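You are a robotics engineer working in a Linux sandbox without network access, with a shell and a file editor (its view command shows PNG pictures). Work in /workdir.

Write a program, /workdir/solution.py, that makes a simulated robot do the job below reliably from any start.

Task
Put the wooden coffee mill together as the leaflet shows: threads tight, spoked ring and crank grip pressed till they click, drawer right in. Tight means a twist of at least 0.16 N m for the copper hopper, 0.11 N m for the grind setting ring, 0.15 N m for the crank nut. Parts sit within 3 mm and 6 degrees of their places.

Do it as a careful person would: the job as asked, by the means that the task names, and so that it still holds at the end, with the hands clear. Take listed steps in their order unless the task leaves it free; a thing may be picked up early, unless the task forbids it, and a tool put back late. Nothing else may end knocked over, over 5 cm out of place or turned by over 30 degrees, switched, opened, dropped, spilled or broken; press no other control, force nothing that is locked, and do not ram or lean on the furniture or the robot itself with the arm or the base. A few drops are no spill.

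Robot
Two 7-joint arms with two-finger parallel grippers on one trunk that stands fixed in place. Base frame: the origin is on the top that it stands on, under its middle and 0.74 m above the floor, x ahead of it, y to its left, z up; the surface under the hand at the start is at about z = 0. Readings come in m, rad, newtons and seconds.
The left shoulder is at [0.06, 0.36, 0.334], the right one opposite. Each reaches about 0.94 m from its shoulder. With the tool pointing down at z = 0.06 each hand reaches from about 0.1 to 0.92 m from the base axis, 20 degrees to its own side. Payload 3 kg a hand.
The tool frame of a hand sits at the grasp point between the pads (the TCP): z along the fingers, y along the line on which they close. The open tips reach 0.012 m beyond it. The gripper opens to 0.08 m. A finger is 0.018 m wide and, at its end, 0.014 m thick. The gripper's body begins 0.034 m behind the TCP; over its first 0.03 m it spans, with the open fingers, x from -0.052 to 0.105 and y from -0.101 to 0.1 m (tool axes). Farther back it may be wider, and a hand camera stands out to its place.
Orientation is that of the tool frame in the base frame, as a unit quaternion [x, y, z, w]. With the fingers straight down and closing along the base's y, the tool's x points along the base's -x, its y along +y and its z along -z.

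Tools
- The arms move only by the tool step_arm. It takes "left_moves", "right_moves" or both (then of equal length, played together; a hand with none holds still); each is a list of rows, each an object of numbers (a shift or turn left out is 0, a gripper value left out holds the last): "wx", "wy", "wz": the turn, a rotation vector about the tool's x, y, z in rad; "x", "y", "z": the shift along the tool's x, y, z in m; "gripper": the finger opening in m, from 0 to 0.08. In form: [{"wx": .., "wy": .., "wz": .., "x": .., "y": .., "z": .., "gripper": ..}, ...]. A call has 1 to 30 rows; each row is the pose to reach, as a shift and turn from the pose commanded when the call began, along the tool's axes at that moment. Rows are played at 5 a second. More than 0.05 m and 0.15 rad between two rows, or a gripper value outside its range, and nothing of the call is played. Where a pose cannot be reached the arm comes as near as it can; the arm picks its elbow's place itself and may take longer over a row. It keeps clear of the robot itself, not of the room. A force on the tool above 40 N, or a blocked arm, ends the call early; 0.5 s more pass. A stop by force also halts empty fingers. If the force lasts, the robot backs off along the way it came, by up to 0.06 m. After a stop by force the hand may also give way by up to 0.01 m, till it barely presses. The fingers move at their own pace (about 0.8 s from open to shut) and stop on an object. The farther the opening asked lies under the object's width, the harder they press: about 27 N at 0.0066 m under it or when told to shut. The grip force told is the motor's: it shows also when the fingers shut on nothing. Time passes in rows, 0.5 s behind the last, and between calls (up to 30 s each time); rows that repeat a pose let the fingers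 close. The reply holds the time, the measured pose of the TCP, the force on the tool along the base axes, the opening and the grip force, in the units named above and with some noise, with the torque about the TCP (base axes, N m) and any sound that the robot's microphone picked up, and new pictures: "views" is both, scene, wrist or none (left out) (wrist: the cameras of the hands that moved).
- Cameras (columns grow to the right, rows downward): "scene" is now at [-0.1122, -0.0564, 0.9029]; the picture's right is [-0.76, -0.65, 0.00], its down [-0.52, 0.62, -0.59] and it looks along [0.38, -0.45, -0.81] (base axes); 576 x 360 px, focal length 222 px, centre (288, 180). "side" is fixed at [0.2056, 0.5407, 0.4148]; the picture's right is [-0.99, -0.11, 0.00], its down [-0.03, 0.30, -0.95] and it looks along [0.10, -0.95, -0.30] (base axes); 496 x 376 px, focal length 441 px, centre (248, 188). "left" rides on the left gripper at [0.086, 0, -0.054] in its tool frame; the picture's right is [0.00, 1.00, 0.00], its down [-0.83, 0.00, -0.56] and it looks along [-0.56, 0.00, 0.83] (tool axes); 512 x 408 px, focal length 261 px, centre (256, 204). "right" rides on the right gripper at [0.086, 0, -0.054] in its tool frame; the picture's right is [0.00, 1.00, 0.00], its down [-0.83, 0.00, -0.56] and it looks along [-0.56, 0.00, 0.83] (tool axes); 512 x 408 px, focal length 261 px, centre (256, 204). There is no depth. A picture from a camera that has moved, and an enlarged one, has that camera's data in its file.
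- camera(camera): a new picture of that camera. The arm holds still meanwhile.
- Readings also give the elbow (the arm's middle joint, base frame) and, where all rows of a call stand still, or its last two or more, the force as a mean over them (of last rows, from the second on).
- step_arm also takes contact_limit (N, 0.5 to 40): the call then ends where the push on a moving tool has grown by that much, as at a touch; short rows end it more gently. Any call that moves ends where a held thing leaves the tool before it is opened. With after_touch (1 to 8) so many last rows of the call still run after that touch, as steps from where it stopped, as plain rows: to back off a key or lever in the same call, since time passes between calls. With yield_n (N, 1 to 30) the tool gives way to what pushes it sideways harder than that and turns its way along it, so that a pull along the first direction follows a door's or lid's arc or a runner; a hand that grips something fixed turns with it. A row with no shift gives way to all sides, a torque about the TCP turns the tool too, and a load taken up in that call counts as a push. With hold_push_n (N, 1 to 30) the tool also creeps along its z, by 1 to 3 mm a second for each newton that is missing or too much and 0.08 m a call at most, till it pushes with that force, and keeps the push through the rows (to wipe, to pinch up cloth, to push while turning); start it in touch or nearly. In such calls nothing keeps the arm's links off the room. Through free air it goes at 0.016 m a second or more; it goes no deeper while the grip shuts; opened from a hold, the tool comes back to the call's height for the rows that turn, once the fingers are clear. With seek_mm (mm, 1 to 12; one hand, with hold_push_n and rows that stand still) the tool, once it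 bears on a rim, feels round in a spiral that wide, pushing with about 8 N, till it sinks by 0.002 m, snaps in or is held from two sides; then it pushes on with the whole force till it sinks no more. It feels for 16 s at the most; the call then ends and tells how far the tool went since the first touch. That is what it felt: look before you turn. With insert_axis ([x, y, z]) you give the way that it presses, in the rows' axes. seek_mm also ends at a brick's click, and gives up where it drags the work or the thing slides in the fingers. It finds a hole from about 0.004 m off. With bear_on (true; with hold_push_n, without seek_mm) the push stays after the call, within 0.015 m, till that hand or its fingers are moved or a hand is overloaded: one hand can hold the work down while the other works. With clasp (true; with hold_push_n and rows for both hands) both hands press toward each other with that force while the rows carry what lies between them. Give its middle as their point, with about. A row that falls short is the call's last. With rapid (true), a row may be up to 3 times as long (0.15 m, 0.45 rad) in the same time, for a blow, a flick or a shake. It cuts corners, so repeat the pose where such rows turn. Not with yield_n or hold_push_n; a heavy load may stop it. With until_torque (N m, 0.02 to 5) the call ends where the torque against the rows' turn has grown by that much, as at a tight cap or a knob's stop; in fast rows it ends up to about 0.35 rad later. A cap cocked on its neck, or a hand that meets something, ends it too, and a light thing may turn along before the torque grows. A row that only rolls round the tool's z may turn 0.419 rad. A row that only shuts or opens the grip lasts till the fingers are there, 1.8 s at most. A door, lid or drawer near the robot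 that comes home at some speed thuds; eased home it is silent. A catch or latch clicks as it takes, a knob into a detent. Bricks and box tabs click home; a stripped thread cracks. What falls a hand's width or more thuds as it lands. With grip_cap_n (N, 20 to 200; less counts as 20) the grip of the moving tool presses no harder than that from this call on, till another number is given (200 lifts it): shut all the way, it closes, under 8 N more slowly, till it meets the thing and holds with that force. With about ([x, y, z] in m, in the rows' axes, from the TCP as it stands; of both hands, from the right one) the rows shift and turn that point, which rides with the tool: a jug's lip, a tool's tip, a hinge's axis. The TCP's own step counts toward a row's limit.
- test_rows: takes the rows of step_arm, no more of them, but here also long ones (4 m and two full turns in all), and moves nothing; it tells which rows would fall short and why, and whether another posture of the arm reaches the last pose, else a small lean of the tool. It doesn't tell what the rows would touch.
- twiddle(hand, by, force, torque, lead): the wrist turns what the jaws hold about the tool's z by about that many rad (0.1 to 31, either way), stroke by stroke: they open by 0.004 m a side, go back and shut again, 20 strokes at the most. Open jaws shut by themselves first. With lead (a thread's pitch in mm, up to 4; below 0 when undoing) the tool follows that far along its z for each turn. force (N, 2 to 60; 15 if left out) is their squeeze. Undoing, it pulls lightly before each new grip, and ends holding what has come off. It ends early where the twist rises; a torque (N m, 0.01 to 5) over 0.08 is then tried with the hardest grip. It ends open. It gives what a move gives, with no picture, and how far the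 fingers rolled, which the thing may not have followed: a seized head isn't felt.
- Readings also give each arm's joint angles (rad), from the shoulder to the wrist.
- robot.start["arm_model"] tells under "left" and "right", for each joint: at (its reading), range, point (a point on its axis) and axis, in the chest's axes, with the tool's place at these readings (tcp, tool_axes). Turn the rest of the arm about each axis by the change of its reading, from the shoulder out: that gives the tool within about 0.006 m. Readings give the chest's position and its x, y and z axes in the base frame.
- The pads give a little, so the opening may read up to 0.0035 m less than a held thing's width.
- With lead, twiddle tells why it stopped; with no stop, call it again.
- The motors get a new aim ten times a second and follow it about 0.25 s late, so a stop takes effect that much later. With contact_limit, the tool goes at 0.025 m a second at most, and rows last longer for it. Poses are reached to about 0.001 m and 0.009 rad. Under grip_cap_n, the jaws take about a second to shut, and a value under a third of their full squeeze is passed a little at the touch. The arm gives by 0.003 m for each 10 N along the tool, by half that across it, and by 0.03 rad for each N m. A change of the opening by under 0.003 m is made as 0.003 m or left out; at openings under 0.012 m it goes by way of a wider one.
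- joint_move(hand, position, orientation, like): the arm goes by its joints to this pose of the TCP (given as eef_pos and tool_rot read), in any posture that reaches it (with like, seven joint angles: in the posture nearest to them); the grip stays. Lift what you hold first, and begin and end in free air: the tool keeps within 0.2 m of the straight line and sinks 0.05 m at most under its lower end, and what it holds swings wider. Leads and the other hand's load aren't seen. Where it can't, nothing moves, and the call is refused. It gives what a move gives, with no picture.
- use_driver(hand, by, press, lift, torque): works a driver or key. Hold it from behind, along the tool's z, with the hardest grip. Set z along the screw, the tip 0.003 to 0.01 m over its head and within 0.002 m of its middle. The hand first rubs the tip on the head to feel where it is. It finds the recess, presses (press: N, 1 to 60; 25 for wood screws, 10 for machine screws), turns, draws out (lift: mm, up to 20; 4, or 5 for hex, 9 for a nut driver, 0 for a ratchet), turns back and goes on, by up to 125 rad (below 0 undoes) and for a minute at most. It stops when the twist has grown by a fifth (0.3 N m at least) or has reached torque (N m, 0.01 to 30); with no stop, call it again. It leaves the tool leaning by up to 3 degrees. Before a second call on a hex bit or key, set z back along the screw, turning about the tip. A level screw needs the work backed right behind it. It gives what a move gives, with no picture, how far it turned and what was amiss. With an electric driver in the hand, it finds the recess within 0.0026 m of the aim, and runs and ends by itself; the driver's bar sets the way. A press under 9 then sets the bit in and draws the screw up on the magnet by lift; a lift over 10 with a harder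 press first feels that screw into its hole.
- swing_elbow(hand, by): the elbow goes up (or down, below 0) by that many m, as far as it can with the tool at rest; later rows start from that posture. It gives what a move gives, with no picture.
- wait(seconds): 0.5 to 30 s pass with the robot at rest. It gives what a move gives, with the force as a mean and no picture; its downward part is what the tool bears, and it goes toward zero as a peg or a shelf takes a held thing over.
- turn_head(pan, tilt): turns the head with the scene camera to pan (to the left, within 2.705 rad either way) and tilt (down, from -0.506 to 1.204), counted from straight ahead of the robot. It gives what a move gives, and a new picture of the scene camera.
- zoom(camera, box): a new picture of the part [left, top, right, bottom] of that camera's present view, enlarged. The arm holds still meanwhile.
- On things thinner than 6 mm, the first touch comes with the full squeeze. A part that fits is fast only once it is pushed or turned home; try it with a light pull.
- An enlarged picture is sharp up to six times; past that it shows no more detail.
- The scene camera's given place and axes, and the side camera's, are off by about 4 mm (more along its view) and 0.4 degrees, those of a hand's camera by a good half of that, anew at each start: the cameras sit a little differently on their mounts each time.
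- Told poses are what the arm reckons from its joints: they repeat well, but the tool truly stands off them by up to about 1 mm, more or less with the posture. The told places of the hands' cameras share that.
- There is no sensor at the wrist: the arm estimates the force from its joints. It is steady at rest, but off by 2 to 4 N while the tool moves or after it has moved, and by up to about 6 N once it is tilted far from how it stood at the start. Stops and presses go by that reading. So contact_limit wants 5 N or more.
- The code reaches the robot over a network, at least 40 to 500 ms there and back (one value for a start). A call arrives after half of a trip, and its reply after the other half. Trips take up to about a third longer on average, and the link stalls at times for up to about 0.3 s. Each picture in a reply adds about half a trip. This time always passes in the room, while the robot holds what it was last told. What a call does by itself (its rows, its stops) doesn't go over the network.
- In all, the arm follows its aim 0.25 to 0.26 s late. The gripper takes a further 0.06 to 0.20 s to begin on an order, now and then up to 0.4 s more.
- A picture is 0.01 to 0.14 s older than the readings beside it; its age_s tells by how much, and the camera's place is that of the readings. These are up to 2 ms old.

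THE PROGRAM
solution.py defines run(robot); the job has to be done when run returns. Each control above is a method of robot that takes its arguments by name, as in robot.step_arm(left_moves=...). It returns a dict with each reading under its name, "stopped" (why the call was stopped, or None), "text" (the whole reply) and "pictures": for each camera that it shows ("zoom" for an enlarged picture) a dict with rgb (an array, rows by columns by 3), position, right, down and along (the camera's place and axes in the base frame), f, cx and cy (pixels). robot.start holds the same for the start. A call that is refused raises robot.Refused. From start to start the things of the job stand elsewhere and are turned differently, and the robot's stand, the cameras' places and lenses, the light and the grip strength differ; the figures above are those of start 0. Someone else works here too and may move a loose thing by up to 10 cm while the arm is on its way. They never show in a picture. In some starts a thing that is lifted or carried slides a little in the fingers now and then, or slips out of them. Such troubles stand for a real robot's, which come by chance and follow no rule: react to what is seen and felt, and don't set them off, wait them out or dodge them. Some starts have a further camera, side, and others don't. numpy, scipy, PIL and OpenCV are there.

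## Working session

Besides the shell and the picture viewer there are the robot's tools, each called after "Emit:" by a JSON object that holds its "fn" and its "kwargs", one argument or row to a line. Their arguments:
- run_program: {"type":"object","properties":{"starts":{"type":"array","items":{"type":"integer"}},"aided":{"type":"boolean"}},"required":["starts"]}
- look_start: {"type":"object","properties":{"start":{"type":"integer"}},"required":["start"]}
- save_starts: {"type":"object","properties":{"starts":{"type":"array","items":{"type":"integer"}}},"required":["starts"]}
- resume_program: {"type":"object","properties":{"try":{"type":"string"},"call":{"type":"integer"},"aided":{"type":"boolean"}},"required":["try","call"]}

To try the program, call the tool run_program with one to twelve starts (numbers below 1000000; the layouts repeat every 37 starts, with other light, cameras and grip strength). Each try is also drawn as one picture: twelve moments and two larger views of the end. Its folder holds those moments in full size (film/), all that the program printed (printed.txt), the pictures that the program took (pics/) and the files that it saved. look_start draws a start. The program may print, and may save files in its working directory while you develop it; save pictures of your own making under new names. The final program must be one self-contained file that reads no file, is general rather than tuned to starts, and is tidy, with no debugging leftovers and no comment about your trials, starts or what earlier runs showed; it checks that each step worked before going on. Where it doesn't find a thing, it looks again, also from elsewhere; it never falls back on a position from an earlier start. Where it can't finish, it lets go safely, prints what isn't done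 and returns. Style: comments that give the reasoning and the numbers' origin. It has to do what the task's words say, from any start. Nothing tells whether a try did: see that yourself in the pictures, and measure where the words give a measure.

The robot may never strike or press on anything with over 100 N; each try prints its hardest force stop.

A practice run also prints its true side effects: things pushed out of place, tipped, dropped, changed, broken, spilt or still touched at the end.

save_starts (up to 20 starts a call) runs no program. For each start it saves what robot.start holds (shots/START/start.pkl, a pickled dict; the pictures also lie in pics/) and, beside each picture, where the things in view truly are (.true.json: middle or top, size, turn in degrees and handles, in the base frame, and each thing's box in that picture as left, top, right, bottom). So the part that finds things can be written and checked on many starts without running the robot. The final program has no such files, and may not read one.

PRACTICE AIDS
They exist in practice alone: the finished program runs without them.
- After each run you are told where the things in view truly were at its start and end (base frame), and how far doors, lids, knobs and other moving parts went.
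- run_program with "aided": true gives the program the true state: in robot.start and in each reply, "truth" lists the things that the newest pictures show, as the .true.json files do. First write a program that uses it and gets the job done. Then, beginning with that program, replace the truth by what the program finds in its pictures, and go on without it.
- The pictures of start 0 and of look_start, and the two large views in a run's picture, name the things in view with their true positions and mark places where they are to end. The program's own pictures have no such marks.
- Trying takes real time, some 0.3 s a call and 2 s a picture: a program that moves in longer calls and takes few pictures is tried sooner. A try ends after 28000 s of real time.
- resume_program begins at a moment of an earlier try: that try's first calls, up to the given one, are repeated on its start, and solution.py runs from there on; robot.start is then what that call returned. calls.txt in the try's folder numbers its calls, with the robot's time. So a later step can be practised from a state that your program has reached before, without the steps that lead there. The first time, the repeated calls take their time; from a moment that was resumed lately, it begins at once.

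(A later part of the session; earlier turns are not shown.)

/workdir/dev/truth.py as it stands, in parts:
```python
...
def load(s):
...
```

```bash
cd /workdir; cat dev/src/55_planning.py
```

```text
# --------------------------------------------------------------------------------------
# Planning: which arm takes a part, by which hold, and what has to be moved first.
# Costs are on the scale of Arm.strain, where an easy posture costs about 1.
# --------------------------------------------------------------------------------------
PAD = np.array([(x, 0, z) for x in np.linspace(-9, 9, 7) for z in np.linspace(-8, 12, 11)]) * MM
YAWS = np.arange(0, 360, 20) * DEG
HAND_GAP = 2.5 * MM         # least room between the hand and a thing beside it
LOAD_GAP = 6 * MM           # the same for a load, of which only points on the skin are checked
LIFT = 0.08                 # from this height above its grasp the camera has a part in the middle
CLEARING_COST = 2.5         # for each part that has to be put aside first
STAGING_COST = 2.5          # for setting the part itself down and taking it anew


class Hold:
    """One way to grasp a part: the tool's pose in the part's frame, and the width there."""

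    def __init__(self, tool, width, cost):
        self.tool, self.width, self.cost = tool, width, cost
        self.opening = min(width + 14 * MM, OPEN)


def holds(width, band, pitches, at=(0, 0), yaws=(0,), cost=0.0):
    """Holds whose pads reach down to the foot of a band of heights (mm) and bear on it at a place.

    The pitches (degrees) come in the order of preference."""
    found = []
    for yaw, (rank, pitch) in itertools.product(yaws, enumerate(pitches)):
        rot = hand_rot(yaw * DEG, pitch * DEG)
        pad = PAD @ rot.T
        height = band[0] * MM - pad[:, 2].min()
        bearing = pad[pad[:, 2] + height <= band[1] * MM].mean(0)
        place = np.r_[np.array(at) * MM - bearing[:2], height]
        found.append(Hold(pose(place, rot), width * MM, cost + 0.3 * rank))
    return found


def way_down(tool, rise):
    return [shifted(tool, rise * UP), tool]


def spins(model):
    """The turns about its own axis that leave a part as good to hold or to place as before."""
    return YAWS if model.round else np.arange(4) * np.pi / 2 if model is SHAFT else [0.0]


def cheapest(options):
    return min(filter(None, options), key=lambda option: option.cost, default=None)


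class Planner:
    def __init__(self, cell):
        self.cell = cell

    def best_way(self, arm, ways, opening, thing=None, in_hand=None, may_clear=False):
        """The cheapest of several ways (lists of tool poses), or None.

        thing is what the hand is after, and in_hand its pose if it is carried. With may_clear,
        loose parts in the way only add to the cost and are named."""
        cell = self.cell
        others = cell.standing([thing])
        movable = cell.loose() if may_clear else []
        rated = []
        for way in ways:
            tools = along(way, 0.015, 0.2)
            balls = swept(tools, arm.hand_balls(opening, loaded=False))
            if (balls[:, 2] < balls[:, 3]).any():
                continue
            gaps = cell.gaps(balls, others)
            if in_hand is not None:
                skin = np.c_[thing.model.skin, np.full(len(thing.model.skin), LOAD_GAP - HAND_GAP)]
                load = swept(np.array(tools) @ in_hand, skin)
                for other, gap in cell.gaps(load, [t for t in others if t not in cell.fitted]).items():
                    gaps[other] = min(gap, gaps[other])
                balls = np.vstack([balls, load])
            in_way = [other for other in gaps if gaps[other] < HAND_GAP]
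            if all(other in movable for other in in_way):
                tightest = min(gap for other, gap in gaps.items() if other not in in_way)
                rated.append(SimpleNamespace(cost=CLEARING_COST * len(in_way) + 100 * max(0.012 - tightest, 0),
                                             arm=arm, tools=way, in_way=in_way, room=balls))
        best, blocks = None, cell.blocks()
        for option in sorted(rated, key=lambda option: option.cost):
            if best and best.cost < option.cost + 1.4:
                break
            posture = arm.best_posture(option.tools, blocks)
            if posture:
                option.cost, option.posture = option.cost + posture[0], posture[1]
                best = cheapest([best, option])
        return best

    def best_grasp(self, arm, thing, frame, hold, may_clear):
        turns = spins(thing.model)
        if tilt_of(frame) > 0.5:
            # A lying part is taken with both pads at one height.
            closing = hold.tool[:3, 1]
            level = np.arctan2(frame[2, 1], frame[2, 0]) - np.arctan2(closing[1], closing[0]) + np.pi / 2
            turns = [level, level + np.pi]
        tools = [frame @ upright(0, 0, 0, spin) @ hold.tool for spin in turns]
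        grasp = self.best_way(arm, [way_down(tool, LIFT) for tool in tools if tool[2, 2] < -0.5],
                              hold.opening, thing, may_clear=may_clear)
        if grasp:
            grasp.hold, grasp.in_hand = hold, inverse(grasp.tools[-1]) @ frame
            grasp.cost += hold.cost
        return grasp

    def plan(self, thing, options, work, may_clear=True):
        """Chooses the arm and hold with which a part is taken and its work is done.

        work(grasp) gives the ways that do the work with the tool at that pose on the part.
        Gives the best grasp that suits the work (or None) and the best use for each arm and hold."""
        best, uses = None, []
        for hold, arm in itertools.product(sorted(options, key=lambda h: h.cost), self.cell.arms[::-1]):
            if best and best.cost < hold.cost + 2.6:
                break
            use = self.best_way(arm, work(hold.tool), hold.opening, thing, inverse(hold.tool), may_clear)
            if use:
                use.hold = hold
                uses.append(use)
                grasp = self.best_grasp(arm, thing, thing.frame, hold, may_clear)
                if grasp:
                    grasp.cost, grasp.use = grasp.cost + use.cost, use
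                    best = cheapest([best, grasp])
        return best, sorted(uses, key=lambda use: use.cost + use.hold.cost)

    def spots(self, thing, keep_clear):
        """Places on the job's side of the tape where a part can stand, the best first."""
        cell, model = self.cell, thing.model
        grid = np.array([(x, y, 0.01) for x in np.arange(0.12, 0.58, 0.015)
                         for y in np.arange(cell.wall + 0.08, cell.tape, 0.015)])
        reach = norm((model.skin - model.middle)[:, :2]).max()
        beside = Blocks(cell.fixtures + [block for other in cell.standing([thing]) for block in other.blocks])
        room = beside.distance(grid) - reach
        for balls in keep_clear:
            low = balls[balls[:, 2] - balls[:, 3] < model.height + 0.01]
            if len(low):
                room = np.minimum(room, cKDTree(low[:, :2]).query(grid[:, :2])[0] - reach - low[:, 3].mean())
        # An arm works best some 0.42 m from its shoulder; 45 mm round a part let the fingers in.
        awkward = np.min([abs(norm((grid - arm.shoulder)[:, :2]) - 0.42) for arm in cell.arms], 0)
        merit = np.minimum(room, 0.045) - 0.15 * awkward - 0.03 * norm(grid - cell.mill.middle)
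        chosen = []
        for k in np.argsort(-merit):
            if room[k] > 0.012 and all(norm(grid[k] - other) > 0.04 for other in chosen):
                chosen.append(grid[k])
        return [upright(*place[:2]) @ pose(-model.middle * (1, 1, 0)) for place in chosen]

    def plan_move(self, thing, options, keep_clear, suits=lambda frame: True, may_clear=True):
        """A grasp and a use that set a part down upright at a free spot that suits."""
        grasps = [self.best_grasp(arm, thing, thing.frame, hold, may_clear)
                  for hold in options for arm in self.cell.arms]
        grasps = sorted(filter(None, grasps), key=lambda grasp: grasp.cost)
        grasps = [grasp for grasp in grasps if len(grasp.in_way) == len(grasps[0].in_way)][:5]
        for spot in self.spots(thing, keep_clear) if grasps else []:
            middle = carry(spot, thing.model.middle)
            frames = [swung(spot, middle, yaw * UP) for yaw in YAWS[::2]]
            if thing.model.round:
                frames = frames if suits(spot) else []
            else:
                frames = [frame for frame in frames if suits(frame)]
            for grasp in grasps if frames else []:
                grasp.work = lambda tool: [way_down(frame @ tool, LIFT) for frame in frames]
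                grasp.use = self.best_way(grasp.arm, grasp.work(inverse(grasp.in_hand)), grasp.hold.opening,
                                          thing, grasp.in_hand)
                if grasp.use and grasp.use.cost < 4:
                    return grasp
        return None
```

```bash
cd /workdir; cat dev/src/60_handling.py
```

```text
# --------------------------------------------------------------------------------------
# Taking parts and setting them down.
# --------------------------------------------------------------------------------------
TOUCH = 7.0                 # N; the force reading is off by up to 4 N on the move
LEANS = (0, 20, -20, 35, -35, 45, -45)      # at 45 degrees a lying part can be stood up

# The band of each hold is what stays free once the part is on the mill. Over the shaft,
# whose tip would meet the palm, the planner finds that only the leaning holds will do.
HOLDS = {
    MILL: holds(51.2, (71.5, 80), (0,), yaws=range(0, 360, 30)),
    DRAWER: [hold for side in (1, -1) for hold in
             holds(74, (12, 34), side * np.array([15, 30, 0]), (0, -20), (-90 * side,))
             + holds(3.7, (17, 34), side * np.array([15, 30, 0]), (35.15, -18), (-90 * side,), 1.5)
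             + holds(3.7, (17, 34), side * np.array([15, 30, 0]), (-35.15, -18), (-90 * side,), 1.5)
             + holds(74, (12, 34), side * np.array([-15, -30]), (0, 10), (-90 * side,), 2.0)
             + holds(3.7, (17, 34), (0, 20, -20), (0, 54.65), (90 + 90 * side,), 2.0)],
    BURR: holds(42, (11, 19), LEANS),
    SHAFT: holds(8, (84, 103), LEANS),
    HOPPER: holds(59.2, (32, 54), (40, 35, 45, 0, 20, -20, -45)),
    SPOKED: holds(23.2, (12.5, 20), (35, 45, 0, 20, -20, -45)),
    BUSH: holds(20, (17, 23), LEANS),
    SETTING: holds(39.8, (9, 20), LEANS),
    SPACER: holds(20, (1.5, 9), LEANS),
    CRANK: holds(18, (1.5, 10), (0, 20, -20), yaws=(0, 180)),
    NUT: holds(24.4, (4.5, 14), LEANS),
    GRIP: [Hold(pose((0, 0, 0.0235), hand_rot(0, pitch * DEG)) @ pose((0, 0, -0.003)), 0.0288, 0.3 * rank)
           for rank, pitch in enumerate((0, 45, -45, 20, -20))],
}


class Hands(Planner):
    # ---- moving ----
    def go(self, way):
        """Brings an arm to the beginning of a way, with the other arm parked."""
        way.arm.other.park()
        way.arm.travel(way.posture)

    def feel(self, arm, goal, slow=0.0, limit=TOUCH):
        """Goes straight to a pose, ending at a touch; gives how far it stayed short.

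        A stop comes a quarter of a second late, so the last stretch is done in short rows.
        The force reading can stop the hand in free air, so a stop counts only if the next
        try gets no farther."""
        short = np.inf
        for _ in range(5):
            far, start, tools = norm((goal - arm.command)[:3, 3]), arm.command, []
            if far > slow + 2 * MM and short == np.inf:
                start = pose(goal[:3, 3] + (start - goal)[:3, 3] * slow / far, goal[:3, :3])
                tools = between(arm.command, start, 0.01, 0.05)
            tools += between(start, goal, 1.5 * MM, 0.05)
            stopped = any(arm.play(tools[k:k + MAX_ROWS], contact_limit=limit)["stopped"]
                          for k in range(0, len(tools), MAX_ROWS))
            before, short = short, norm((goal - arm.tool)[:3, 3])
            if not stopped or before - short < 0.7 * MM:
                break
        return short

    # ---- looking ----
    def locate(self, thing, arm, reach=0.015):
        """Places a part anew from where the hand is; tells whether it is there."""
        cell = self.cell
        picture = cell.look(arm, thing.middle, thing.model.size + 2 * reach)
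        group = [thing, cell.things[HOLDER]] if thing.model is SHAFT else [thing]
        cell.screen(picture, group, arm)
        turns = 0 if thing.model.round and tilt_of(thing.frame) < 0.3 else 12 * DEG
        change, share = cell.search(picture, [(t.model, t.frame) for t in group], reach, turns)
        if share > GOOD_FIT:
            for member in group:
                member.frame = change @ member.frame
        return share > GOOD_FIT

    def see_load(self, arm):
        """Looks how the part truly sits in the fingers."""
        cell, model = self.cell, arm.load.model
        picture = cell.look(arm, carry(arm.tool @ arm.in_hand, model.middle), model.size + 0.012)
        cell.screen(picture, [arm.load], arm)
        picture.screens = picture.fingers
        frame = picture.tool @ arm.in_hand
        shift, _ = best_shift(picture, [(model, frame)], picture.tool[:3, :1].T, 4 * MM, 0.5 * MM)
        change, share = fit([picture], [(model, shifted(frame, shift))], picture.tool,
                            [2 * MM, 0.4 * MM, 0.7 * MM, 0.5 * DEG, 2 * DEG, 0.5 * DEG], 1.2 * MM)
        if share < GOOD_FIT:
            raise Trouble(f"the {arm.load} does not sit in the fingers as it was taken")
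        arm.in_hand = inverse(picture.tool) @ change @ shifted(frame, shift)

    def see_mill(self, arm):
        cell = self.cell
        picture = cell.look(arm, carry(cell.mill.frame, (0, 0, 0.08)), 0.18)
        cell.screen(picture, cell.fitted, arm)
        change, share = cell.search(picture, cell.assembly(), 0.006, 3 * DEG)
        if share < GOOD_FIT:
            raise Trouble("the mill is not where it was")
        cell.set_mill(change @ cell.mill.frame)

    # ---- taking and leaving ----
    def take(self, thing, grasp):
        arm, hold = grasp.arm, grasp.hold
        self.go(grasp)
        arm.fingers(hold.opening)
        if not self.locate(thing, arm):
            raise Trouble(f"the {thing} is not where it was")
        tool = thing.frame @ inverse(grasp.in_hand)
        arm.line(shifted(tool, 0.045 * UP))
        if self.feel(arm, tool) > 2 * MM:
            raise Trouble(f"the hand met something on its way to the {thing}")
        arm.fingers(0)
        if not -4 * MM < arm.width - hold.width < 2 * MM:
            raise Trouble(f"the fingers did not close on the {thing}")
        arm.load, arm.in_hand, arm.hold = thing, inverse(arm.tool) @ thing.frame, hold
        # The fingers push the part to their middle.
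        arm.in_hand[1, 3] = grasp.in_hand[1, 3]

    def bring(self, arm, work):
        """Lifts the load and carries it to the beginning of the best way that does the work."""
        arm.rise(LIFT, 0.015)
        self.check_grip(arm)
        way = self.best_way(arm, work(inverse(arm.in_hand)), arm.hold.opening, arm.load, arm.in_hand)
        if way is None:
            raise Trouble(f"no way to bring the {arm.load}")
        self.go(way)
        self.check_grip(arm)
        return way

    def check_grip(self, arm):
        if arm.width < min(arm.hold.width - 4 * MM, arm.hold.width / 2):
            thing, arm.load = arm.load, None
            raise Trouble(f"the {thing} slipped out of the fingers")

    def let_go(self, arm):
        arm.load.frame = arm.tool @ arm.in_hand
        arm.fingers(arm.hold.opening)
        arm.load = None

    def set_down(self, way):
        """Lowers the load along a way till it stands on the table, and leaves it there."""
        arm, thing = way.arm, way.arm.load
        spot = way.tools[-1] @ arm.in_hand
        arm.line(shifted(way.tools[-1], 0.025 * UP))
        self.feel(arm, shifted(way.tools[-1], -1 * MM * UP), 0.008)
        self.let_go(arm)
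        thing.frame = spot
        arm.rise(LIFT)
        if not self.locate(thing, arm):
            raise Trouble(f"the {thing} does not stand where it was put")

    def move(self, thing, keep_clear, suits=lambda frame: True, depth=2):
        """Puts a part elsewhere on the table; tells whether there was a way."""
        grasp = self.plan_move(thing, HOLDS[thing.model], keep_clear, suits, depth > 0)
        if grasp and grasp.in_way:
            return (self.move(grasp.in_way[0], keep_clear + [grasp.room, grasp.use.room], depth=depth - 1)
                    and self.move(thing, keep_clear, suits, depth))
        if grasp:
            self.take(thing, grasp)
            self.set_down(self.bring(grasp.arm, grasp.work))
        return grasp is not None

    def fetch(self, thing, options, work):
        """Takes a part and brings it to the beginning of its work; gives the way that follows."""
        for _ in range(10):
            grasp, uses = self.plan(thing, options, work)
            if not uses:
                break
            # Where no good hold for the work is to be had as the part stands, it is set down anew.
            if grasp is None or grasp.use.cost > uses[0].cost + STAGING_COST:
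                def suits(frame):
                    trials = (self.best_grasp(use.arm, thing, frame, use.hold, False) for use in uses[:2])
                    return any(trial and trial.cost - trial.hold.cost < 3.5 for trial in trials)

                if thing in self.cell.loose() and self.move(thing, [uses[0].room], suits):
                    continue
            if grasp is None:
                break
            in_way = grasp.in_way + grasp.use.in_way
            if not in_way:
                self.take(thing, grasp)
                return self.bring(grasp.arm, work)
            if not self.move(in_way[0], [grasp.room, grasp.use.room]):
                break
        raise Trouble(f"no hand can take the {thing} to its place")
```

```bash
cd /workdir; cat dev/src/70_job.py; cat dev/x7.py dev/hooks.py dev/build.sh dev/p.sh dev/st.py
```

```text
# --------------------------------------------------------------------------------------
# The job, in the leaflet's order. Places are given on the mill.
# --------------------------------------------------------------------------------------
SEATS = {model: pose(np.array(place) * MM) for model, place in {
    DRAWER: (0, -20, 10), BURR: (0, 0, 70), SHAFT: (0, 0, 58), HOPPER: (0, 0, 70), SPOKED: (0, 0, 120),
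    BUSH: (0, 0, 124.8), SETTING: (0, 0, 132), SPACER: (0, 0, 152), CRANK: (0, 0, 161),
    NUT: (0, 0, 171), GRIP: (72, 0, 171)}.items()}
STROKE = 2.0        # rad


class Job(Hands):
    def on_mill(self, x, y, z):
        return carry(self.cell.mill.frame, np.array([x, y, z]) * MM)

    def foot(self, arm):
        """Where the load's origin is on the mill."""
        return (inverse(self.cell.mill.frame) @ arm.tool @ arm.in_hand)[:3, 3]

    # ---- drawer ----
    def drawer_ways(self, grasp, mill=None):
        """Down in front of the opening, and in till the fingers are near the mill."""
        mill = self.cell.mill.frame if mill is None else mill
        return [[mill @ pose(np.array(place) * MM) @ grasp
                 for place in ((0, -116, 90), (0, -116, 11.5), (0, -59, 11.5))]]

    def turn_mill(self):
        """Slides the mill round by its collar where it opens towards something that stays."""
        cell, mill, drawer = self.cell, self.cell.mill, self.cell.things[DRAWER]
        for _ in range(10):
            start, options = mill.frame, []

            def lane(frame):
                mill.frame = frame
                found = cheapest(self.best_way(arm, self.drawer_ways(hold.tool), hold.opening, drawer,
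                                               inverse(hold.tool), True)
                                 for arm in cell.arms for hold in HOLDS[DRAWER] if hold.cost < 0.5)
                mill.frame = start
                return found

            if lane(start):
                return
            for yaw in np.array([25, -25, 45, -45, 65, -65, 90, -90]) * DEG:
                for shift in np.array([(0, 0, 0), (-20, 0, 0), (0, 20, 0), (0, -20, 0)]) * MM:
                    end = shifted(start @ upright(0, 0, 0, yaw), shift)
                    use = lane(end)
                    for arm, hold in itertools.product(cell.arms, HOLDS[MILL]) if use else []:
                        ways = [way_down(start @ hold.tool, LIFT) + way_down(end @ hold.tool, LIFT)[::-1]]
                        way = self.best_way(arm, ways, hold.opening, mill, inverse(hold.tool), True)
                        if way:
                            way.cost += use.cost + 2 * abs(yaw)
                            way.hold, way.in_hand, way.end, way.use = hold, inverse(hold.tool), end, use
                            options.append(way)
                    if options:
                        break
                if options:
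                    break
            way = cheapest(options)
            if way is None:
                break
            if way.in_way:
                self.move(way.in_way[0], [way.room, way.use.room])
                continue
            self.take(mill, way)
            way.arm.line(way.end @ way.hold.tool, 0.005)
            self.let_go(way.arm)
            way.arm.rise(LIFT)
            self.see_mill(way.arm)
        raise Trouble("there is no room in front of the mill for the drawer")

    def fit_drawer(self, drawer):
        self.turn_mill()
        way = self.fetch(drawer, HOLDS[DRAWER], self.drawer_ways)
        arm, back = way.arm, (0, DRAWER.high[1], 0)
        arm.line(shifted(way.tools[1], 0.02 * UP))
        self.see_load(arm)
        self.see_mill(arm)
        arm.line(self.drawer_ways(inverse(arm.in_hand))[0][1], 0.01)
        arm.line(arm.putting(back, self.on_mill(0, -57, 11.5)))
        if self.feel(arm, arm.putting(back, self.on_mill(0, -2.5, 11.5))) > 5 * MM:
            raise Trouble("the drawer caught on its way in")
        self.let_go(arm)
        arm.rise(LIFT)
        self.push_drawer(drawer)

    def push_drawer(self, drawer):
        """Pushes the knob with shut fingers. The mill slides at 7 N, so this cannot force anything."""
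        cell = self.cell
        # The pads' side is 9 mm from the TCP. At 38 mm the tips are level with the knob's middle.
        out = (inverse(cell.mill.frame) @ drawer.frame)[1, 3] + DRAWER.low[1] - 0.02
        home = SEATS[DRAWER][1, 3] + DRAWER.low[1] - 0.009
        ways = [[cell.mill.frame @ pose(place, hand_rot(side * np.pi / 2, -side * pitch * DEG))
                 for place in ((0, out, 0.11), (0, out, 0.038), (0, home + 2 * MM, 0.038))]
                for side in (1, -1) for pitch in (0, 10, 20)]
        way = cheapest(self.best_way(arm, ways, 0, drawer) for arm in cell.arms)
        if way is None:
            raise Trouble("no hand reaches the drawer's knob")
        arm = way.arm
        self.go(way)
        arm.fingers(0)
        self.feel(arm, way.tools[1])
        self.feel(arm, way.tools[2], 0.012)
        arm.line(way.tools[1], 0.02)
        arm.rise(LIFT, 0.02)
        self.note_fitted(drawer, arm)

    # ---- parts that go on from above ----
    def note_fitted(self, thing, arm):
        self.cell.fitted[thing] = SEATS[thing.model]
        self.cell.set_mill(self.cell.mill.frame)
        self.see_mill(arm)

    def lower_on(self, thing, entry, rest, twist=0.0, level=False):
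        """Fetches a part and lowers it till it rests.

        entry: the height at which it first nears something that guides it. rest: how far over
        its seat it comes to rest. twist: how far the hand must be able to turn it there."""
        cell, model, seat = self.cell, thing.model, SEATS[thing.model]
        top = max(other.frame[2, 3] + other.model.height for other in cell.fitted)
        rise = top + 0.012 - seat[2, 3]

        def work(grasp):
            places = [cell.mill.frame @ seat @ upright(0, 0, 0, spin) for spin in spins(model)]
            return [way_down(place @ grasp, rise) + [place @ upright(0, 0, 0, -twist) @ grasp] for place in places]

        options = [hold for hold in HOLDS[model] if not level or hold.tool[2, 2] < -0.99]
        way = self.fetch(thing, options, work)
        arm = way.arm
        on_mill = inverse(cell.mill.frame) @ way.tools[1] @ arm.in_hand
        self.see_load(arm)
        self.see_mill(arm)
        arm.line(shifted(cell.mill.frame @ on_mill @ inverse(arm.in_hand), (rise - 0.005) * UP))
        goal = carry(cell.mill.frame, seat[:3, 3] + (rest - 2.5 * MM) * UP)
        self.feel(arm, arm.putting((0, 0, 0), goal), entry - goal[2] + 0.004)
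        for _ in range(2):
            if self.foot(arm)[2] > seat[2, 3] + rest + 1.5 * MM:
                self.seek(arm)
                self.feel(arm, shifted(arm.command, (goal[2] - self.foot(arm)[2]) * UP), 0.03)
        return arm

    def seek(self, arm):
        down = arm.command[:3, :3].T @ -UP
        arm.play([arm.command] * 2, hold_push_n=8, seek_mm=3, insert_axis=down.round(4).tolist())
        arm.expect(arm.tool, True)

    def leave(self, arm):
        thing = arm.load
        self.let_go(arm)
        arm.rise(0.07, 0.02)
        self.note_fitted(thing, arm)

    def screw_by_strokes(self, arm):
        """Screws the hopper down with the leaning hand, which twiddle cannot do."""
        axis, first, angle, sunk = self.on_mill(0, 0, 100), arm.command, 0.0, 0.0

        def at(angle):
            return shifted(swung(first, axis, angle * UP), -sunk * UP)

        for _ in range(int(5 * 2 * np.pi / STROKE)):
            for angles in np.linspace(0, -STROKE, 26)[1:].reshape(5, 5):
                stopped = arm.play([at(angle) for angle in angles], until_torque=0.3)["stopped"]
                sunk += 1.5 * MM * STROKE / 5 / (2 * np.pi)
                if stopped:
                    break
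            twist = arm.reading("wrist_torque")[2]
            arm.fingers(arm.hold.opening)
            if twist - arm.reading("wrist_torque")[2] > 0.3:
                return
            arm.line(at(0))
            arm.fingers(0)
        raise Trouble("the hopper does not get tight")

    def press(self, arm):
        for _ in range(6):
            reply = arm.play([shifted(arm.command, -0.5 * MM * k * UP) for k in range(1, 5)], contact_limit=30)
            if "click" in reply["text"] or arm.reading("wrist_force")[2] > 30:
                break

    def twiddle(self, arm, torque, lead):
        self.cell.call("twiddle", hand=arm.side, by=31, force=15, torque=torque, lead=lead)
        arm.expect(arm.tool, True)

    def fit(self, thing):
        model = thing.model
        if model is DRAWER:
            self.fit_drawer(thing)
            return
        if model is BURR:
            arm = self.lower_on(thing, 0.080, 0)
        elif model is SHAFT:
            arm = self.lower_on(thing, 0.070, 0)
        elif model is HOPPER:
            arm = self.lower_on(thing, 0.080, 4.5 * MM, STROKE)
            self.screw_by_strokes(arm)
        elif model is SPOKED:
            arm = self.lower_on(thing, 0.125, 1.5 * MM)
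            self.press(arm)
        elif model is BUSH:
            arm = self.lower_on(thing, 0.140, 0)
        elif model is SETTING:
            arm = self.lower_on(thing, 0.140, 4.5 * MM, level=True)
            self.twiddle(arm, 0.2, 1.5)
        elif model is SPACER:
            arm = self.lower_on(thing, 0.162, 0)
        elif model is CRANK:
            arm = self.lower_on(thing, 0.183, 0)
        elif model is NUT:
            arm = self.lower_on(thing, 0.183, 4.5 * MM, level=True)
            self.twiddle(arm, 0.25, 1.0)
        else:
            arm = self.lower_on(thing, 0.184, 1.5 * MM)
            self.press(arm)
        self.leave(arm)
LINES={0:-.033,2:-.033,11:-.033,29:-.033,5:-.133,13:-.133,6:.117,9:.117,10:.117,23:.117,35:.117,12:.067,17:.067,18:.067,20:.067,32:.067,33:.067}
_lo=Job.lower_on
def lower_on(s,th,*a,**k):
    arm=_lo(s,th,*a,**k); say('rests',th,'foot',s.foot(arm)*1e3); return arm
Job.lower_on=lower_on
_play=Arm.play
def play(s,tools,opening=None,**o):
    r=_play(s,tools,opening,**o)
    if s.load and (r['stopped'] or o.get('contact_limit',0)>10 or 'seek_mm' in o): say('     foot',(inverse(s.cell.mill.frame)@s.tool@s.in_hand)[:3,3]*1e3,'F',s.reading('wrist_force'))
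    return r
Arm.play=play
def run(robot):
    DEV.verbose=False
    try:
        c=Cell(robot); j=Job(c); from_truth(c,LINES.get(START%37,.167))
        for a in c.arms: a.other.park(); c.calibrate(a)
        for m in SEATS:
            say('=====',m.name)
            if m is GRIP:
                th=c.things[GRIP]; a=c.left; j.go(j.best_way(a,[[pose(th.middle+UP*.1,hand_rot(y))] for y in YAWS],OPEN))
                P=c.look(a,th.middle,.07); ch,sh=c.search(P,[(m,th.frame)],.008,np.pi); th.frame=ch@th.frame
            for k in range(3):
                try: j.fit(c.things[m]); break
                except Trouble as e:
                    say('TROUBLE',e); c.call('camera',camera='left'); c.call('camera',camera='right'); tr(m)
                    if any(a.load for a in c.arms) or k==2: raise
                    if m is not SHAFT: c.things[m].frame=true_frame(m,DEV.truth[m])
            tr(m,MILL); save_state(c,m.name.replace(' ','_'))
        for a in c.arms: a.park()
    except Exception: traceback.print_exc(file=__import__('sys').stdout)
    print('.'*700)


# ======================= development hooks (not part of the final program) =======================
import pickle,time,traceback,os
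np.set_printoptions(precision=2,suppress=True,linewidth=170)
SHORT={'wooden coffee mill':MILL,'grounds drawer':DRAWER,'ring burr':BURR,'burr shaft':SHAFT,'bronze bush':BUSH,'crank spacer':SPACER,'mill crank':CRANK,'copper hopper':HOPPER,'spoked bearing ring':SPOKED,'grind setting ring':SETTING,'crank nut':NUT,'crank grip':GRIP,'shaft holder':HOLDER,'leaflet':'leaflet'}
DEV=SimpleNamespace(n=0,pic=0,truth={},verbose=True,t0=time.time())
def true_frame(m,t):
    f=upright(*t['centre'],t['yaw']*DEG)
    return f@pose(-m.middle*np.array([not m.round,not m.round,1]))
def note_truth(r):
    for t in r.get('truth') or []:
        m=SHORT.get(t['name'])
        if m is None or (m=='leaflet' and t['centre'][1]>0.05): continue
        DEV.truth[m]=t
def say(*a): print(f'[{DEV.n}]',*a,flush=True)
def extra_text(r):
    keep=[l for l in r['text'].split('\n') if l and not l.startswith(('stops so far','left joints allow','right joints allow','t:','left_','right_','chest','head pan','truth','picture','Picture'))]
    return ' / '.join(keep).replace('the force on the tool changed by as much as was asked; the commanded pose now lies on the row\'s line, as far along as the tool got','touch')[:420]
_call=Cell.call
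def call(self,name,**kw):
    try: r=_call(self,name,**kw)
    except self.robot.Refused as e:
        say('REFUSED',name,e); raise
    DEV.n+=1; note_truth(r)
    side=kw.get('hand') or('left' if 'left_moves' in kw else 'right')
    opts={k:v for k,v in kw.items() if not k.endswith('_moves') and k not in('hand','position','orientation','like')}
    if name in('zoom','camera'): return r
    x=extra_text(r)
    if x or r['stopped'] or(DEV.verbose and opts):
        say(name,side[0],opts,np.array(r[side+'_eef_pos'])*1e3,'F',r[side+'_wrist_force'],'T',r[side+'_wrist_torque'],'w %.1f'%(r[side+'_width']*1e3),'|',x)
    return r
Cell.call=call
def overlay(P,items,tag):
    im=P.rgb[:,:,::-1].copy()
    for model,frame in items:
        own,n=P.outline(model,frame)
        for u in P.project(carry(frame,own)): cv2.circle(im,(int((u[0]-.5)*16),int((u[1]-.5)*16)),12,(255,255,0),-1,cv2.LINE_AA,4)
    im=np.ascontiguousarray(im[::-1,::-1] if P.tool is not None else im); cv2.putText(im,tag,(4,400),0,.5,(0,255,255),1,cv2.LINE_AA)
    DEV.pic+=1; cv2.imwrite(f'fit{DEV.pic:03d}_c{DEV.n}.jpg',im)
    pickle.dump(dict(rgb=P.rgb,f=P.focal,cx=P.centre[0],cy=P.centre[1],camera=P.camera,tool=P.tool,items=[(m.name,f) for m,f in items],fingers=[f for _,f in P.fingers]),open(f'fit{DEV.pic:03d}.pkl','wb'))
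_fit=fit
def fit(pictures,items,axes,spread,*a,**k):
    change,share=_fit(pictures,items,axes,spread,*a,**k)
    overlay(pictures[0],[(m,change@f) for m,f in items],f'{items[0][0].name} {share:.2f}')
    f=change@items[0][1]
    say(f'  fit{DEV.pic:03d}',items[0][0].name,len(items),'at',f[:3,3]*1e3,'yaw %.1f tilt %.1f share %.2f'%(yaw_of(f)/DEG,tilt_of(f)/DEG,share))
    return change,share
_cal=Cell.calibrate
def calibrate(self,arm):
    _cal(self,arm); e=self.mount_error[arm]; say('calibrated',arm.side,e[:3,3]*1e3,rotvec_of(e[:3,:3])*1e3,'mill',self.mill.frame[:3,3]*1e3,yaw_of(self.mill.frame)/DEG)
Cell.calibrate=calibrate
_see=Hands.see_load
def see_load(self,arm,*a,**k):
    b=arm.in_hand; r=_see(self,arm,*a,**k); d=arm.in_hand@inverse(b); say('  in hand moved',d[:3,3]*1e3,rotvec_of(d[:3,:3])/DEG,'origin',arm.in_hand[:3,3]*1e3); return r
Hands.see_load=see_load
_plan=Planner.plan
def describe(g): return g and '%s cost %.1f+%.1f w%.0f pitch %.0f in way %s'%(g.arm.side,g.cost,g.use.cost,g.hold.width*1e3,np.arcsin(g.hold.tool[2,0])/DEG,[str(t) for t in g.in_way+g.use.in_way])
def plan(self,thing,*a,**k):
    t=time.time();p=_plan(self,thing,*a,**k)
    say('plan',thing,describe(p[0]),'uses',[(u.arm.side[0],round(float(u.cost),1)) for u in p[1][:3]],'%.1fs'%(time.time()-t)); return p
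Planner.plan=plan
_pm=Planner.plan_move
def plan_move(self,thing,*a,**k):
    t=time.time();p=_pm(self,thing,*a,**k)
    say('  move',thing,describe(p),thing.frame[:2,3],'->',p and p.use.tools[-1][:2,3],'%.1fs'%(time.time()-t)); return p
Planner.plan_move=plan_move
def from_truth(cell,line):
    note_truth(cell.robot.start); I=np.eye(4); L=line; cell.wall=L-.71; cell.tape=L
    for m,t in DEV.truth.items():
        if m!='leaflet':
            cell.things[m].frame=true_frame(m,t)
            if t['tilt']>30 and m.round: cell.things[m].frame=upright(*t['centre'][:2],0,(t['yaw']+33)*DEG)@m.resting(turn(1,t['tilt']*DEG))
    b=[box_block(I,(-1,1.5),(-2,L-.71),(-1,2)),box_block(I,(.15,.8),(L+.03,L+.9),(0,.075)),box_block(I,(.4,.8),(L+.2,L+.9),(0,.16)),round_block(I,.055,(0,.2)),box_block(I,(-.2,.02),(-.05,.05),(0,1))]
    for y in(-.36,.36): b+=[round_block(pose((.06,y,0)),.075,(0,.27)),box_block(pose((.06,y,0)),(-.16,.05),(-.095,.095),(0,.1))]
    t=DEV.truth['leaflet']
    for f in(upright(.624,L+.268,0,-np.pi/2),upright(*t['centre'][:2],0,t['yaw']*DEG)):
        b.append(box_block(f@pose((0,-.0965,0),turn(0,-.52)),(-.21,.21),(0,.2),(-.02,.31)))
    cell.fixtures=b
def tr(*ms):
    for m in ms: t=DEV.truth.get(m); say('  truth',m.name,t and(t['centre'],t['yaw'],t['tilt'],t['foot_top_z']))
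def save_state(cell,name):
    pickle.dump(dict(frames={m.name:t.frame for m,t in cell.things.items()},fitted={t.model.name:f for t,f in cell.fitted.items()},err={a.side:e for a,e in cell.mount_error.items()},fix=cell.fixtures,wall=cell.wall,
        mount={a.side:m for a,m in cell.mount.items()},start=dict(cell.robot.start,truth=None,pictures={k:dict(p,rgb=p['rgb'].shape) for k,p in cell.robot.start['pictures'].items()}),n=DEV.n,load={a.side:(a.load and a.load.model.name,a.in_hand,a.hold and (a.hold.tool,a.hold.width)) for a in cell.arms}),open(name+'.state','wb')); say('saved',name)
class Resumed:
    def __init__(s,robot,start): s.r=robot; s.start=dict(start,**{k:v for k,v in robot.start.items() if k not in('pictures','arm_model')})
    def __getattr__(s,n): return getattr(s.r,n)
def restore(robot):
    import base64,zlib
    st,start=pickle.loads(zlib.decompress(base64.b64decode(STATE)))
    for p in start['pictures'].values(): p['rgb']=np.zeros(p['rgb'],np.uint8)
    c=Cell(Resumed(robot,start)); by={m.name:t for m,t in c.things.items()}
    for n,f in st['frames'].items(): by[n].frame=f
    c.fitted={by[n]:f for n,f in st['fitted'].items()}; c.fixtures=st['fix']; c.wall=st['wall']; c.tape=c.wall+.71; DEV.n=st['n']
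    for k,v in st.get('more',{}).items(): setattr(c,k,v)
    for a in c.arms:
        c.mount[a]=st['mount'][a.side]
        if a.side in st['err']: c.mount_error[a]=st['err'][a.side]
        n,a.in_hand,h=st['load'][a.side]
        if n: a.load=by[n]; a.hold=Hold(*h)
    note_truth(robot.start)
    return c
def show(a,tag=''):
    r=a.cell.reply;s=a.side;say(tag,a.tool[:3,3]*1e3,'yaw %.1f'%(yaw_of(a.tool)/DEG),'F',r[s+'_wrist_force'],'T',r[s+'_wrist_torque'],'w %.1f'%(a.width*1e3))
#!/bin/sh
# build.sh            -> final program;  build.sh FILE... -> development build with hooks and the given files
cd /workdir
if [ $# -eq 0 ]; then cat dev/src/*.py > solution.py; else cat dev/src/*.py dev/hooks.py "$@" > solution.py; fi
python3 -m py_compile solution.py && rm -rf __pycache__
#!/bin/sh
# prints the last run's log (or that of run $1)
d=$(ls -d /workdir/runs/$1* | tail -1); echo $d; grep -v '^\.\.\.\.' $d/printed.txt | cut -c1-${2:-260}
START=24
```

```bash
cd /workdir; cat dev/off.py dev/feas.py dev/tile.py dev/lib.py dev/truth.py; grep RESULT dev/f0.txt dev/f1.txt | cut -c1-200 | tail -22; ls runs; ps aux | grep feas | head
```

```text
# offline harness: a Cell from a start's truth with a kinematic stand-in for the robot
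from lib import *
exec(compile(open('/workdir/dev/hooks.py').read(),'hooks','exec'))
LINES={0:-.033,2:-.033,11:-.033,29:-.033,5:-.133,13:-.133,6:.117,9:.117,10:.117,23:.117,35:.117,12:.067,17:.067,18:.067,20:.067,32:.067,33:.067}
class Mock:
    class Refused(Exception): pass
    def __init__(s,n):
        s.start=pickle.load(open(f'/workdir/shots/{n}/start.pkl','rb'))
        s.start['truth']=[t for cam in('left','right','side','scene') if os.path.exists(f'/workdir/shots/{n}/pics/000_{cam}.true.json') for t in json.load(open(f'/workdir/shots/{n}/pics/000_{cam}.true.json'))['things']]
        s.state={k:v for k,v in s.start.items() if k.startswith(('left_','right_'))}; s.state.update(stopped=None,text='',pictures={}); s.calls=0; s.worst=1
    def arm(s,side): return getattr(s.cell,side)
    def put(s,side,q):
        t=s.arm(side).tool_at(q); s.state.update({side+'_joint angles':list(q),side+'_eef_pos':list(t[:3,3]),side+'_tool_rot':list(Rotation.from_matrix(t[:3,:3]).as_quat())})
    def joint_move(s,hand,position,orientation,like): s.put(hand,np.array(like)); return dict(s.state)
    def step_arm(s,**kw):
        for side in('left','right'):
            rows=kw.get(side+'_moves')
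            if not rows: continue
            a=s.arm(side); assert len(rows)<=30
            tools=[a.command@pose([r.get(k,0) for k in 'xyz'],Rotation.from_rotvec([r.get('w'+k,0) for k in 'xyz']).as_matrix()) for r in rows]
            fine=[t for p,q in zip([a.command]+tools,tools) for t in between(p,q,.012,.06)]
            way,good=a.follow(a.joints,fine)
            gap=a.link_gap(way[:,0],s.cell.blocks(),a.other.joints).min()
            if not good[0] or gap<.004: say('!!! MOCK bad line',side,good[0],'gap %.3f'%gap,tools[-1][:3,3],traceback.extract_stack(limit=7)[0].name,traceback.extract_stack(limit=6)[0].name,traceback.extract_stack(limit=5)[0].name)
            s.put(side,way[-1,0])
            for r in rows:
                if 'gripper' in r: s.state[side+'_width']=r['gripper'] if r['gripper']>0 else getattr(a,'mock_width',0)
        return dict(s.state)
def cell_of(n):
    DEV.truth.clear(); r=Mock(n); c=Cell(r); r.cell=c; from_truth(c,LINES.get(n%37,.167)); return c
from off import *
Hands.locate=lambda s,t,a,*k,**kw: True
Hands.see_load=lambda s,a: None
Hands.see_mill=lambda s,a: None
_take=Hands.take
def take(s,t,g): g.arm.mock_width=g.hold.width; _take(s,t,g)
Hands.take=take
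Job.press=lambda s,a:None; Job.twiddle=lambda s,*a:None
_st=Job.screw_by_strokes
def st(s,a):
    try:_st(s,a)
    except Trouble: pass
Job.screw_by_strokes=st
DEV.verbose=False
for n in map(int,sys.argv[1:]):
    print('=== start',n); t0=time.time(); c=cell_of(n); j=Job(c)
    try:
        miss=[m.name for m,t in c.things.items() if t.frame is None]
        if miss: print('unknown',miss)
        for m in SEATS:
            if c.things[m].frame is not None: j.fit(c.things[m])
        for a in c.arms: a.park()
        print('RESULT',n,'ok %.0fs'%(time.time()-t0),DEV.n,'calls')
    except Exception as e:
        print('RESULT',n,'FAIL',repr(e),'%.0fs'%(time.time()-t0))
        if not isinstance(e,Trouble): traceback.print_exc(file=sys.stdout)
    DEV.n=0
import sys,cv2,numpy as np,pickle,os
def tile(ims,cols=3,names=None,out='/workdir/dev/o.png',size=None):
    if size: ims=[cv2.resize(i,size,interpolation=cv2.INTER_AREA) for i in ims]
    H=max(i.shape[0] for i in ims);W=max(i.shape[1] for i in ims)
    rows=(len(ims)+cols-1)//cols; o=np.zeros((rows*H,cols*W,3),np.uint8)
    for k,i in enumerate(ims):
        i=np.ascontiguousarray(i).copy()
        if names: cv2.putText(i,str(names[k]),(4,16),0,0.55,(0,255,255),1,cv2.LINE_AA)
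        o[k//cols*H:k//cols*H+i.shape[0],k%cols*W:k%cols*W+i.shape[1]]=i
    cv2.imwrite(out,o)
if __name__=='__main__':
    a=sys.argv[1:]; cols=int(a.pop(0)); rot=False; size=None
    if a[0]=='r': rot=True; a.pop(0)
    if a[0].startswith('s='): size=tuple(map(int,a.pop(0)[2:].split('x')))
    ims=[pickle.load(open(f,'rb'))['rgb'][:,:,::-1] if f.endswith('pkl') else cv2.imread(f) for f in a]
    if rot: ims=[i[::-1,::-1] for i in ims]
    tile(ims,cols,[os.path.basename(f)[:-4] for f in a],size=size)
import os
os.environ['OMP_NUM_THREADS']='1'
import pickle,glob,sys,json,time
sys.path.insert(0,'/workdir/dev')
from tile import tile
for f in sorted(glob.glob('/workdir/dev/src/*.py')): exec(compile(open(f).read(),f,'exec'))
np.set_printoptions(precision=3,suppress=True,linewidth=170)
def campose(p):
    R=np.c_[p['right'],p['down'],p['along']];u,_,v=np.linalg.svd(R);return pose(p['position'],u@v)
def draw(P,items,scale=1,rot=True):
    im=cv2.resize(P.rgb[:,:,::-1],None,fx=scale,fy=scale,interpolation=cv2.INTER_CUBIC)
    for model,frame in items:
        own,n=P.outline(model,frame);uv=P.project(carry(frame,own))
        for u in uv: cv2.circle(im,(int((u[0]*scale-.5)*16),int((u[1]*scale-.5)*16)),13,(255,255,0),-1,cv2.LINE_AA,4)
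    return im[::-1,::-1] if rot else im
MODELS=dict(mill=MILL,drawer=DRAWER,burr=BURR,shaft=SHAFT,holder=HOLDER,hopper=HOPPER,spoked=SPOKED,bush=BUSH,setting=SETTING,spacer=SPACER,crank=CRANK,nut=NUT,grip=GRIP)
def true_frame(n,t):
    m=MODELS[n];f=upright(*t['centre'],t['yaw']*DEG)
    return f@pose(-m.middle*np.array([not m.round,not m.round,1]))
import json,numpy as np
short={'wooden coffee mill':'mill','grounds drawer':'drawer','ring burr':'burr','burr shaft':'shaft','bronze bush':'bush','crank spacer':'spacer','mill crank':'crank','copper hopper':'hopper','spoked bearing ring':'spoked','grind setting ring':'setting','crank nut':'nut','crank grip':'grip','shaft holder':'holder','leaflet':'leaflet'}
def load(s):
    th=json.load(open(f'/workdir/shots/{s}/pics/000_scene.true.json'))['things']
    D={}
    for t in th:
        n=short.get(t['name'],t['name'])
        if n=='leaflet' and t['centre'][1]>0.05: n='leaflet2'
        D[n]=t
    return D
dev/f0.txt:RESULT 1 ok 55s 331 calls
dev/f0.txt:RESULT 2 FAIL Trouble('no hand can take the crank grip to its place') 30s
dev/f0.txt:RESULT 3 ok 44s 298 calls
dev/f0.txt:RESULT 4 FAIL Trouble('no hand can take the crank grip to its place') 37s
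dev/f0.txt:RESULT 5 FAIL Trouble('no hand can take the crank grip to its place') 46s
dev/f0.txt:RESULT 6 ok 50s 289 calls
dev/f0.txt:RESULT 7 FAIL Trouble('no hand can take the crank grip to its place') 38s
dev/f0.txt:RESULT 8 FAIL Trouble('no hand can take the crank grip to its place') 36s
dev/f0.txt:RESULT 9 FAIL Trouble('no hand can take the crank grip to its place') 43s
dev/f1.txt:RESULT 19 FAIL Trouble('no hand can take the crank spacer to its place') 40s
dev/f1.txt:RESULT 20 FAIL Trouble('no hand can take the drawer to its place') 15s
dev/f1.txt:RESULT 21 FAIL Trouble('no hand can take the crank grip to its place') 32s
dev/f1.txt:RESULT 22 ok 38s 306 calls
dev/f1.txt:RESULT 23 FAIL Trouble('no hand can take the crank nut to its place') 43s
dev/f1.txt:RESULT 24 ok 31s 282 calls
dev/f1.txt:RESULT 25 ok 40s 296 calls
dev/f1.txt:RESULT 26 FAIL Trouble('no hand can take the crank grip to its place') 53s
dev/f1.txt:RESULT 27 FAIL Trouble('no hand can take the drawer to its place') 2s
dev/f1.txt:RESULT 28 FAIL Trouble('no hand can take the crank nut to its place') 39s
dev/f1.txt:RESULT 29 ok 51s 303 calls
dev/f1.txt:RESULT 30 ok 48s 286 calls
dev/f1.txt:RESULT 31 FAIL Trouble('no hand can take the drawer to its place') 4s
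002_start1
004_start1
005_start0
006_start0
007_start19
008_start19
009_start2
010_start2
011_start2
012_start2
013_start2
014_start2
015_start2
016_start2
017_start2
018_start2
019_start24
020_start24
021_start24
agent     3628  0.0  0.0   4320  2696 ?        S    03:10   0:00 grep feas
```

View /workdir/dev/leaf.png

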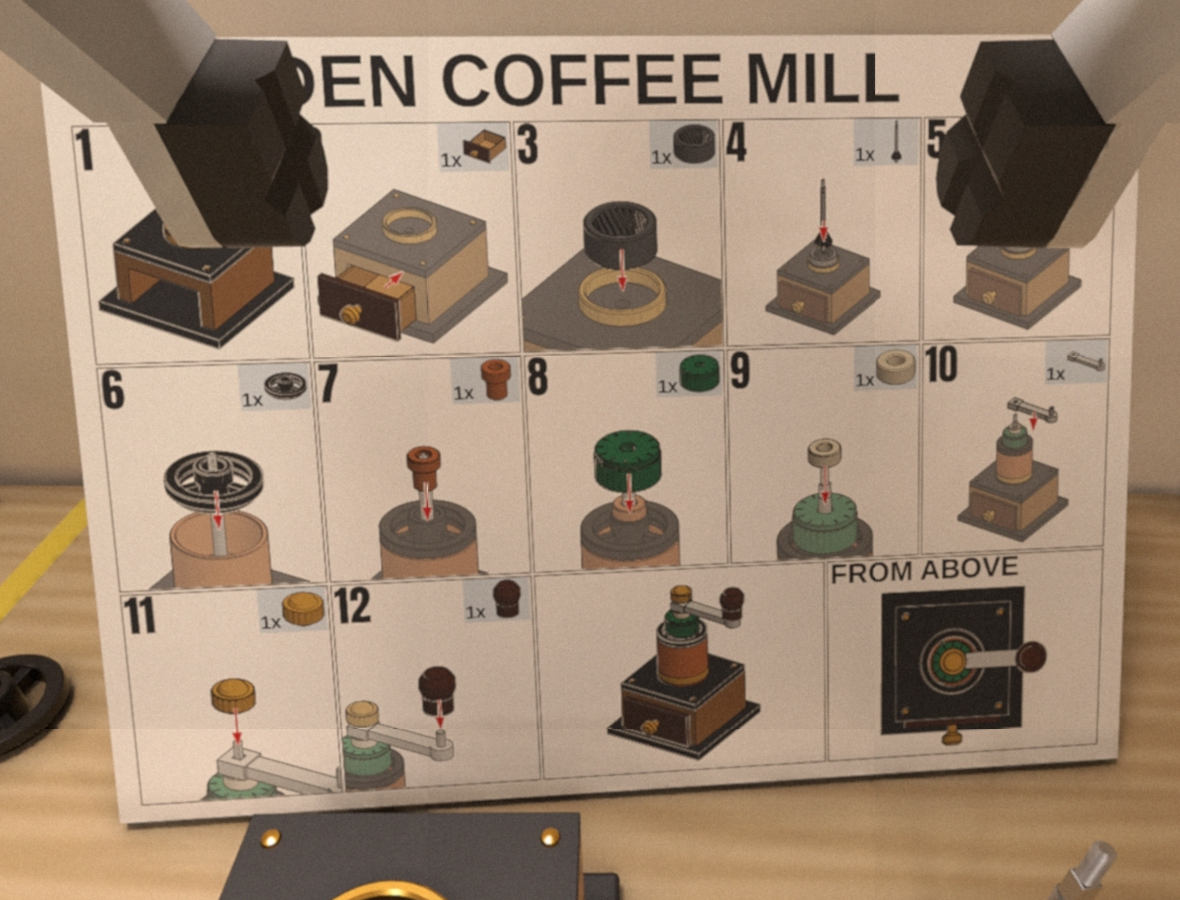

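View /workdir/start0/pics/000_scene.png

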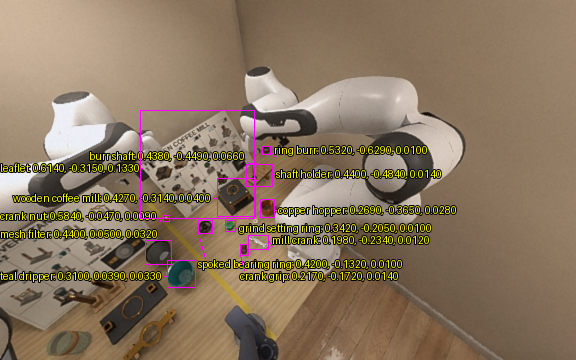

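```bash
cd /workdir; pkill -f feas.py; echo "START=3" > dev/st.py; dev/build.sh dev/st.py dev/x7.py; python3 - <<'E'
import sys; sys.path.insert(0,'dev')
from truth import load
for s in (3,):
    for k,t in load(s).items(): print(k,t['centre'],t['yaw'],t['tilt'])
E
```

```text
mill [0.423, -0.133, 0.04] -91.0 0
drawer [0.288, -0.41, 0.022] 168.0 0
burr [0.102, -0.19, 0.01] -41.0 0
shaft [0.431, -0.3, 0.066] -89.0 0
bush [0.262, -0.236, 0.012] -160.0 0
spacer [0.317, -0.221, 0.004] -138.0 0
crank [0.252, 0.01, 0.012] 62.0 0
hopper [0.218, -0.117, 0.028] 55.0 0
spoked [0.418, 0.107, 0.01] -141.0 0
setting [0.299, -0.097, 0.01] -91.0 0
nut [0.395, -0.01, 0.009] 109.0 0
grip [0.326, 0.115, 0.014] -128.0 84
holder [0.432, -0.335, 0.014] -89.0 0
leaflet [0.614, -0.078, 0.133] -89.0 0
mesh filter [0.44, 0.25, 0.032] -90.0 0
teal dripper [0.31, 0.239, 0.033] -90.0 0
```

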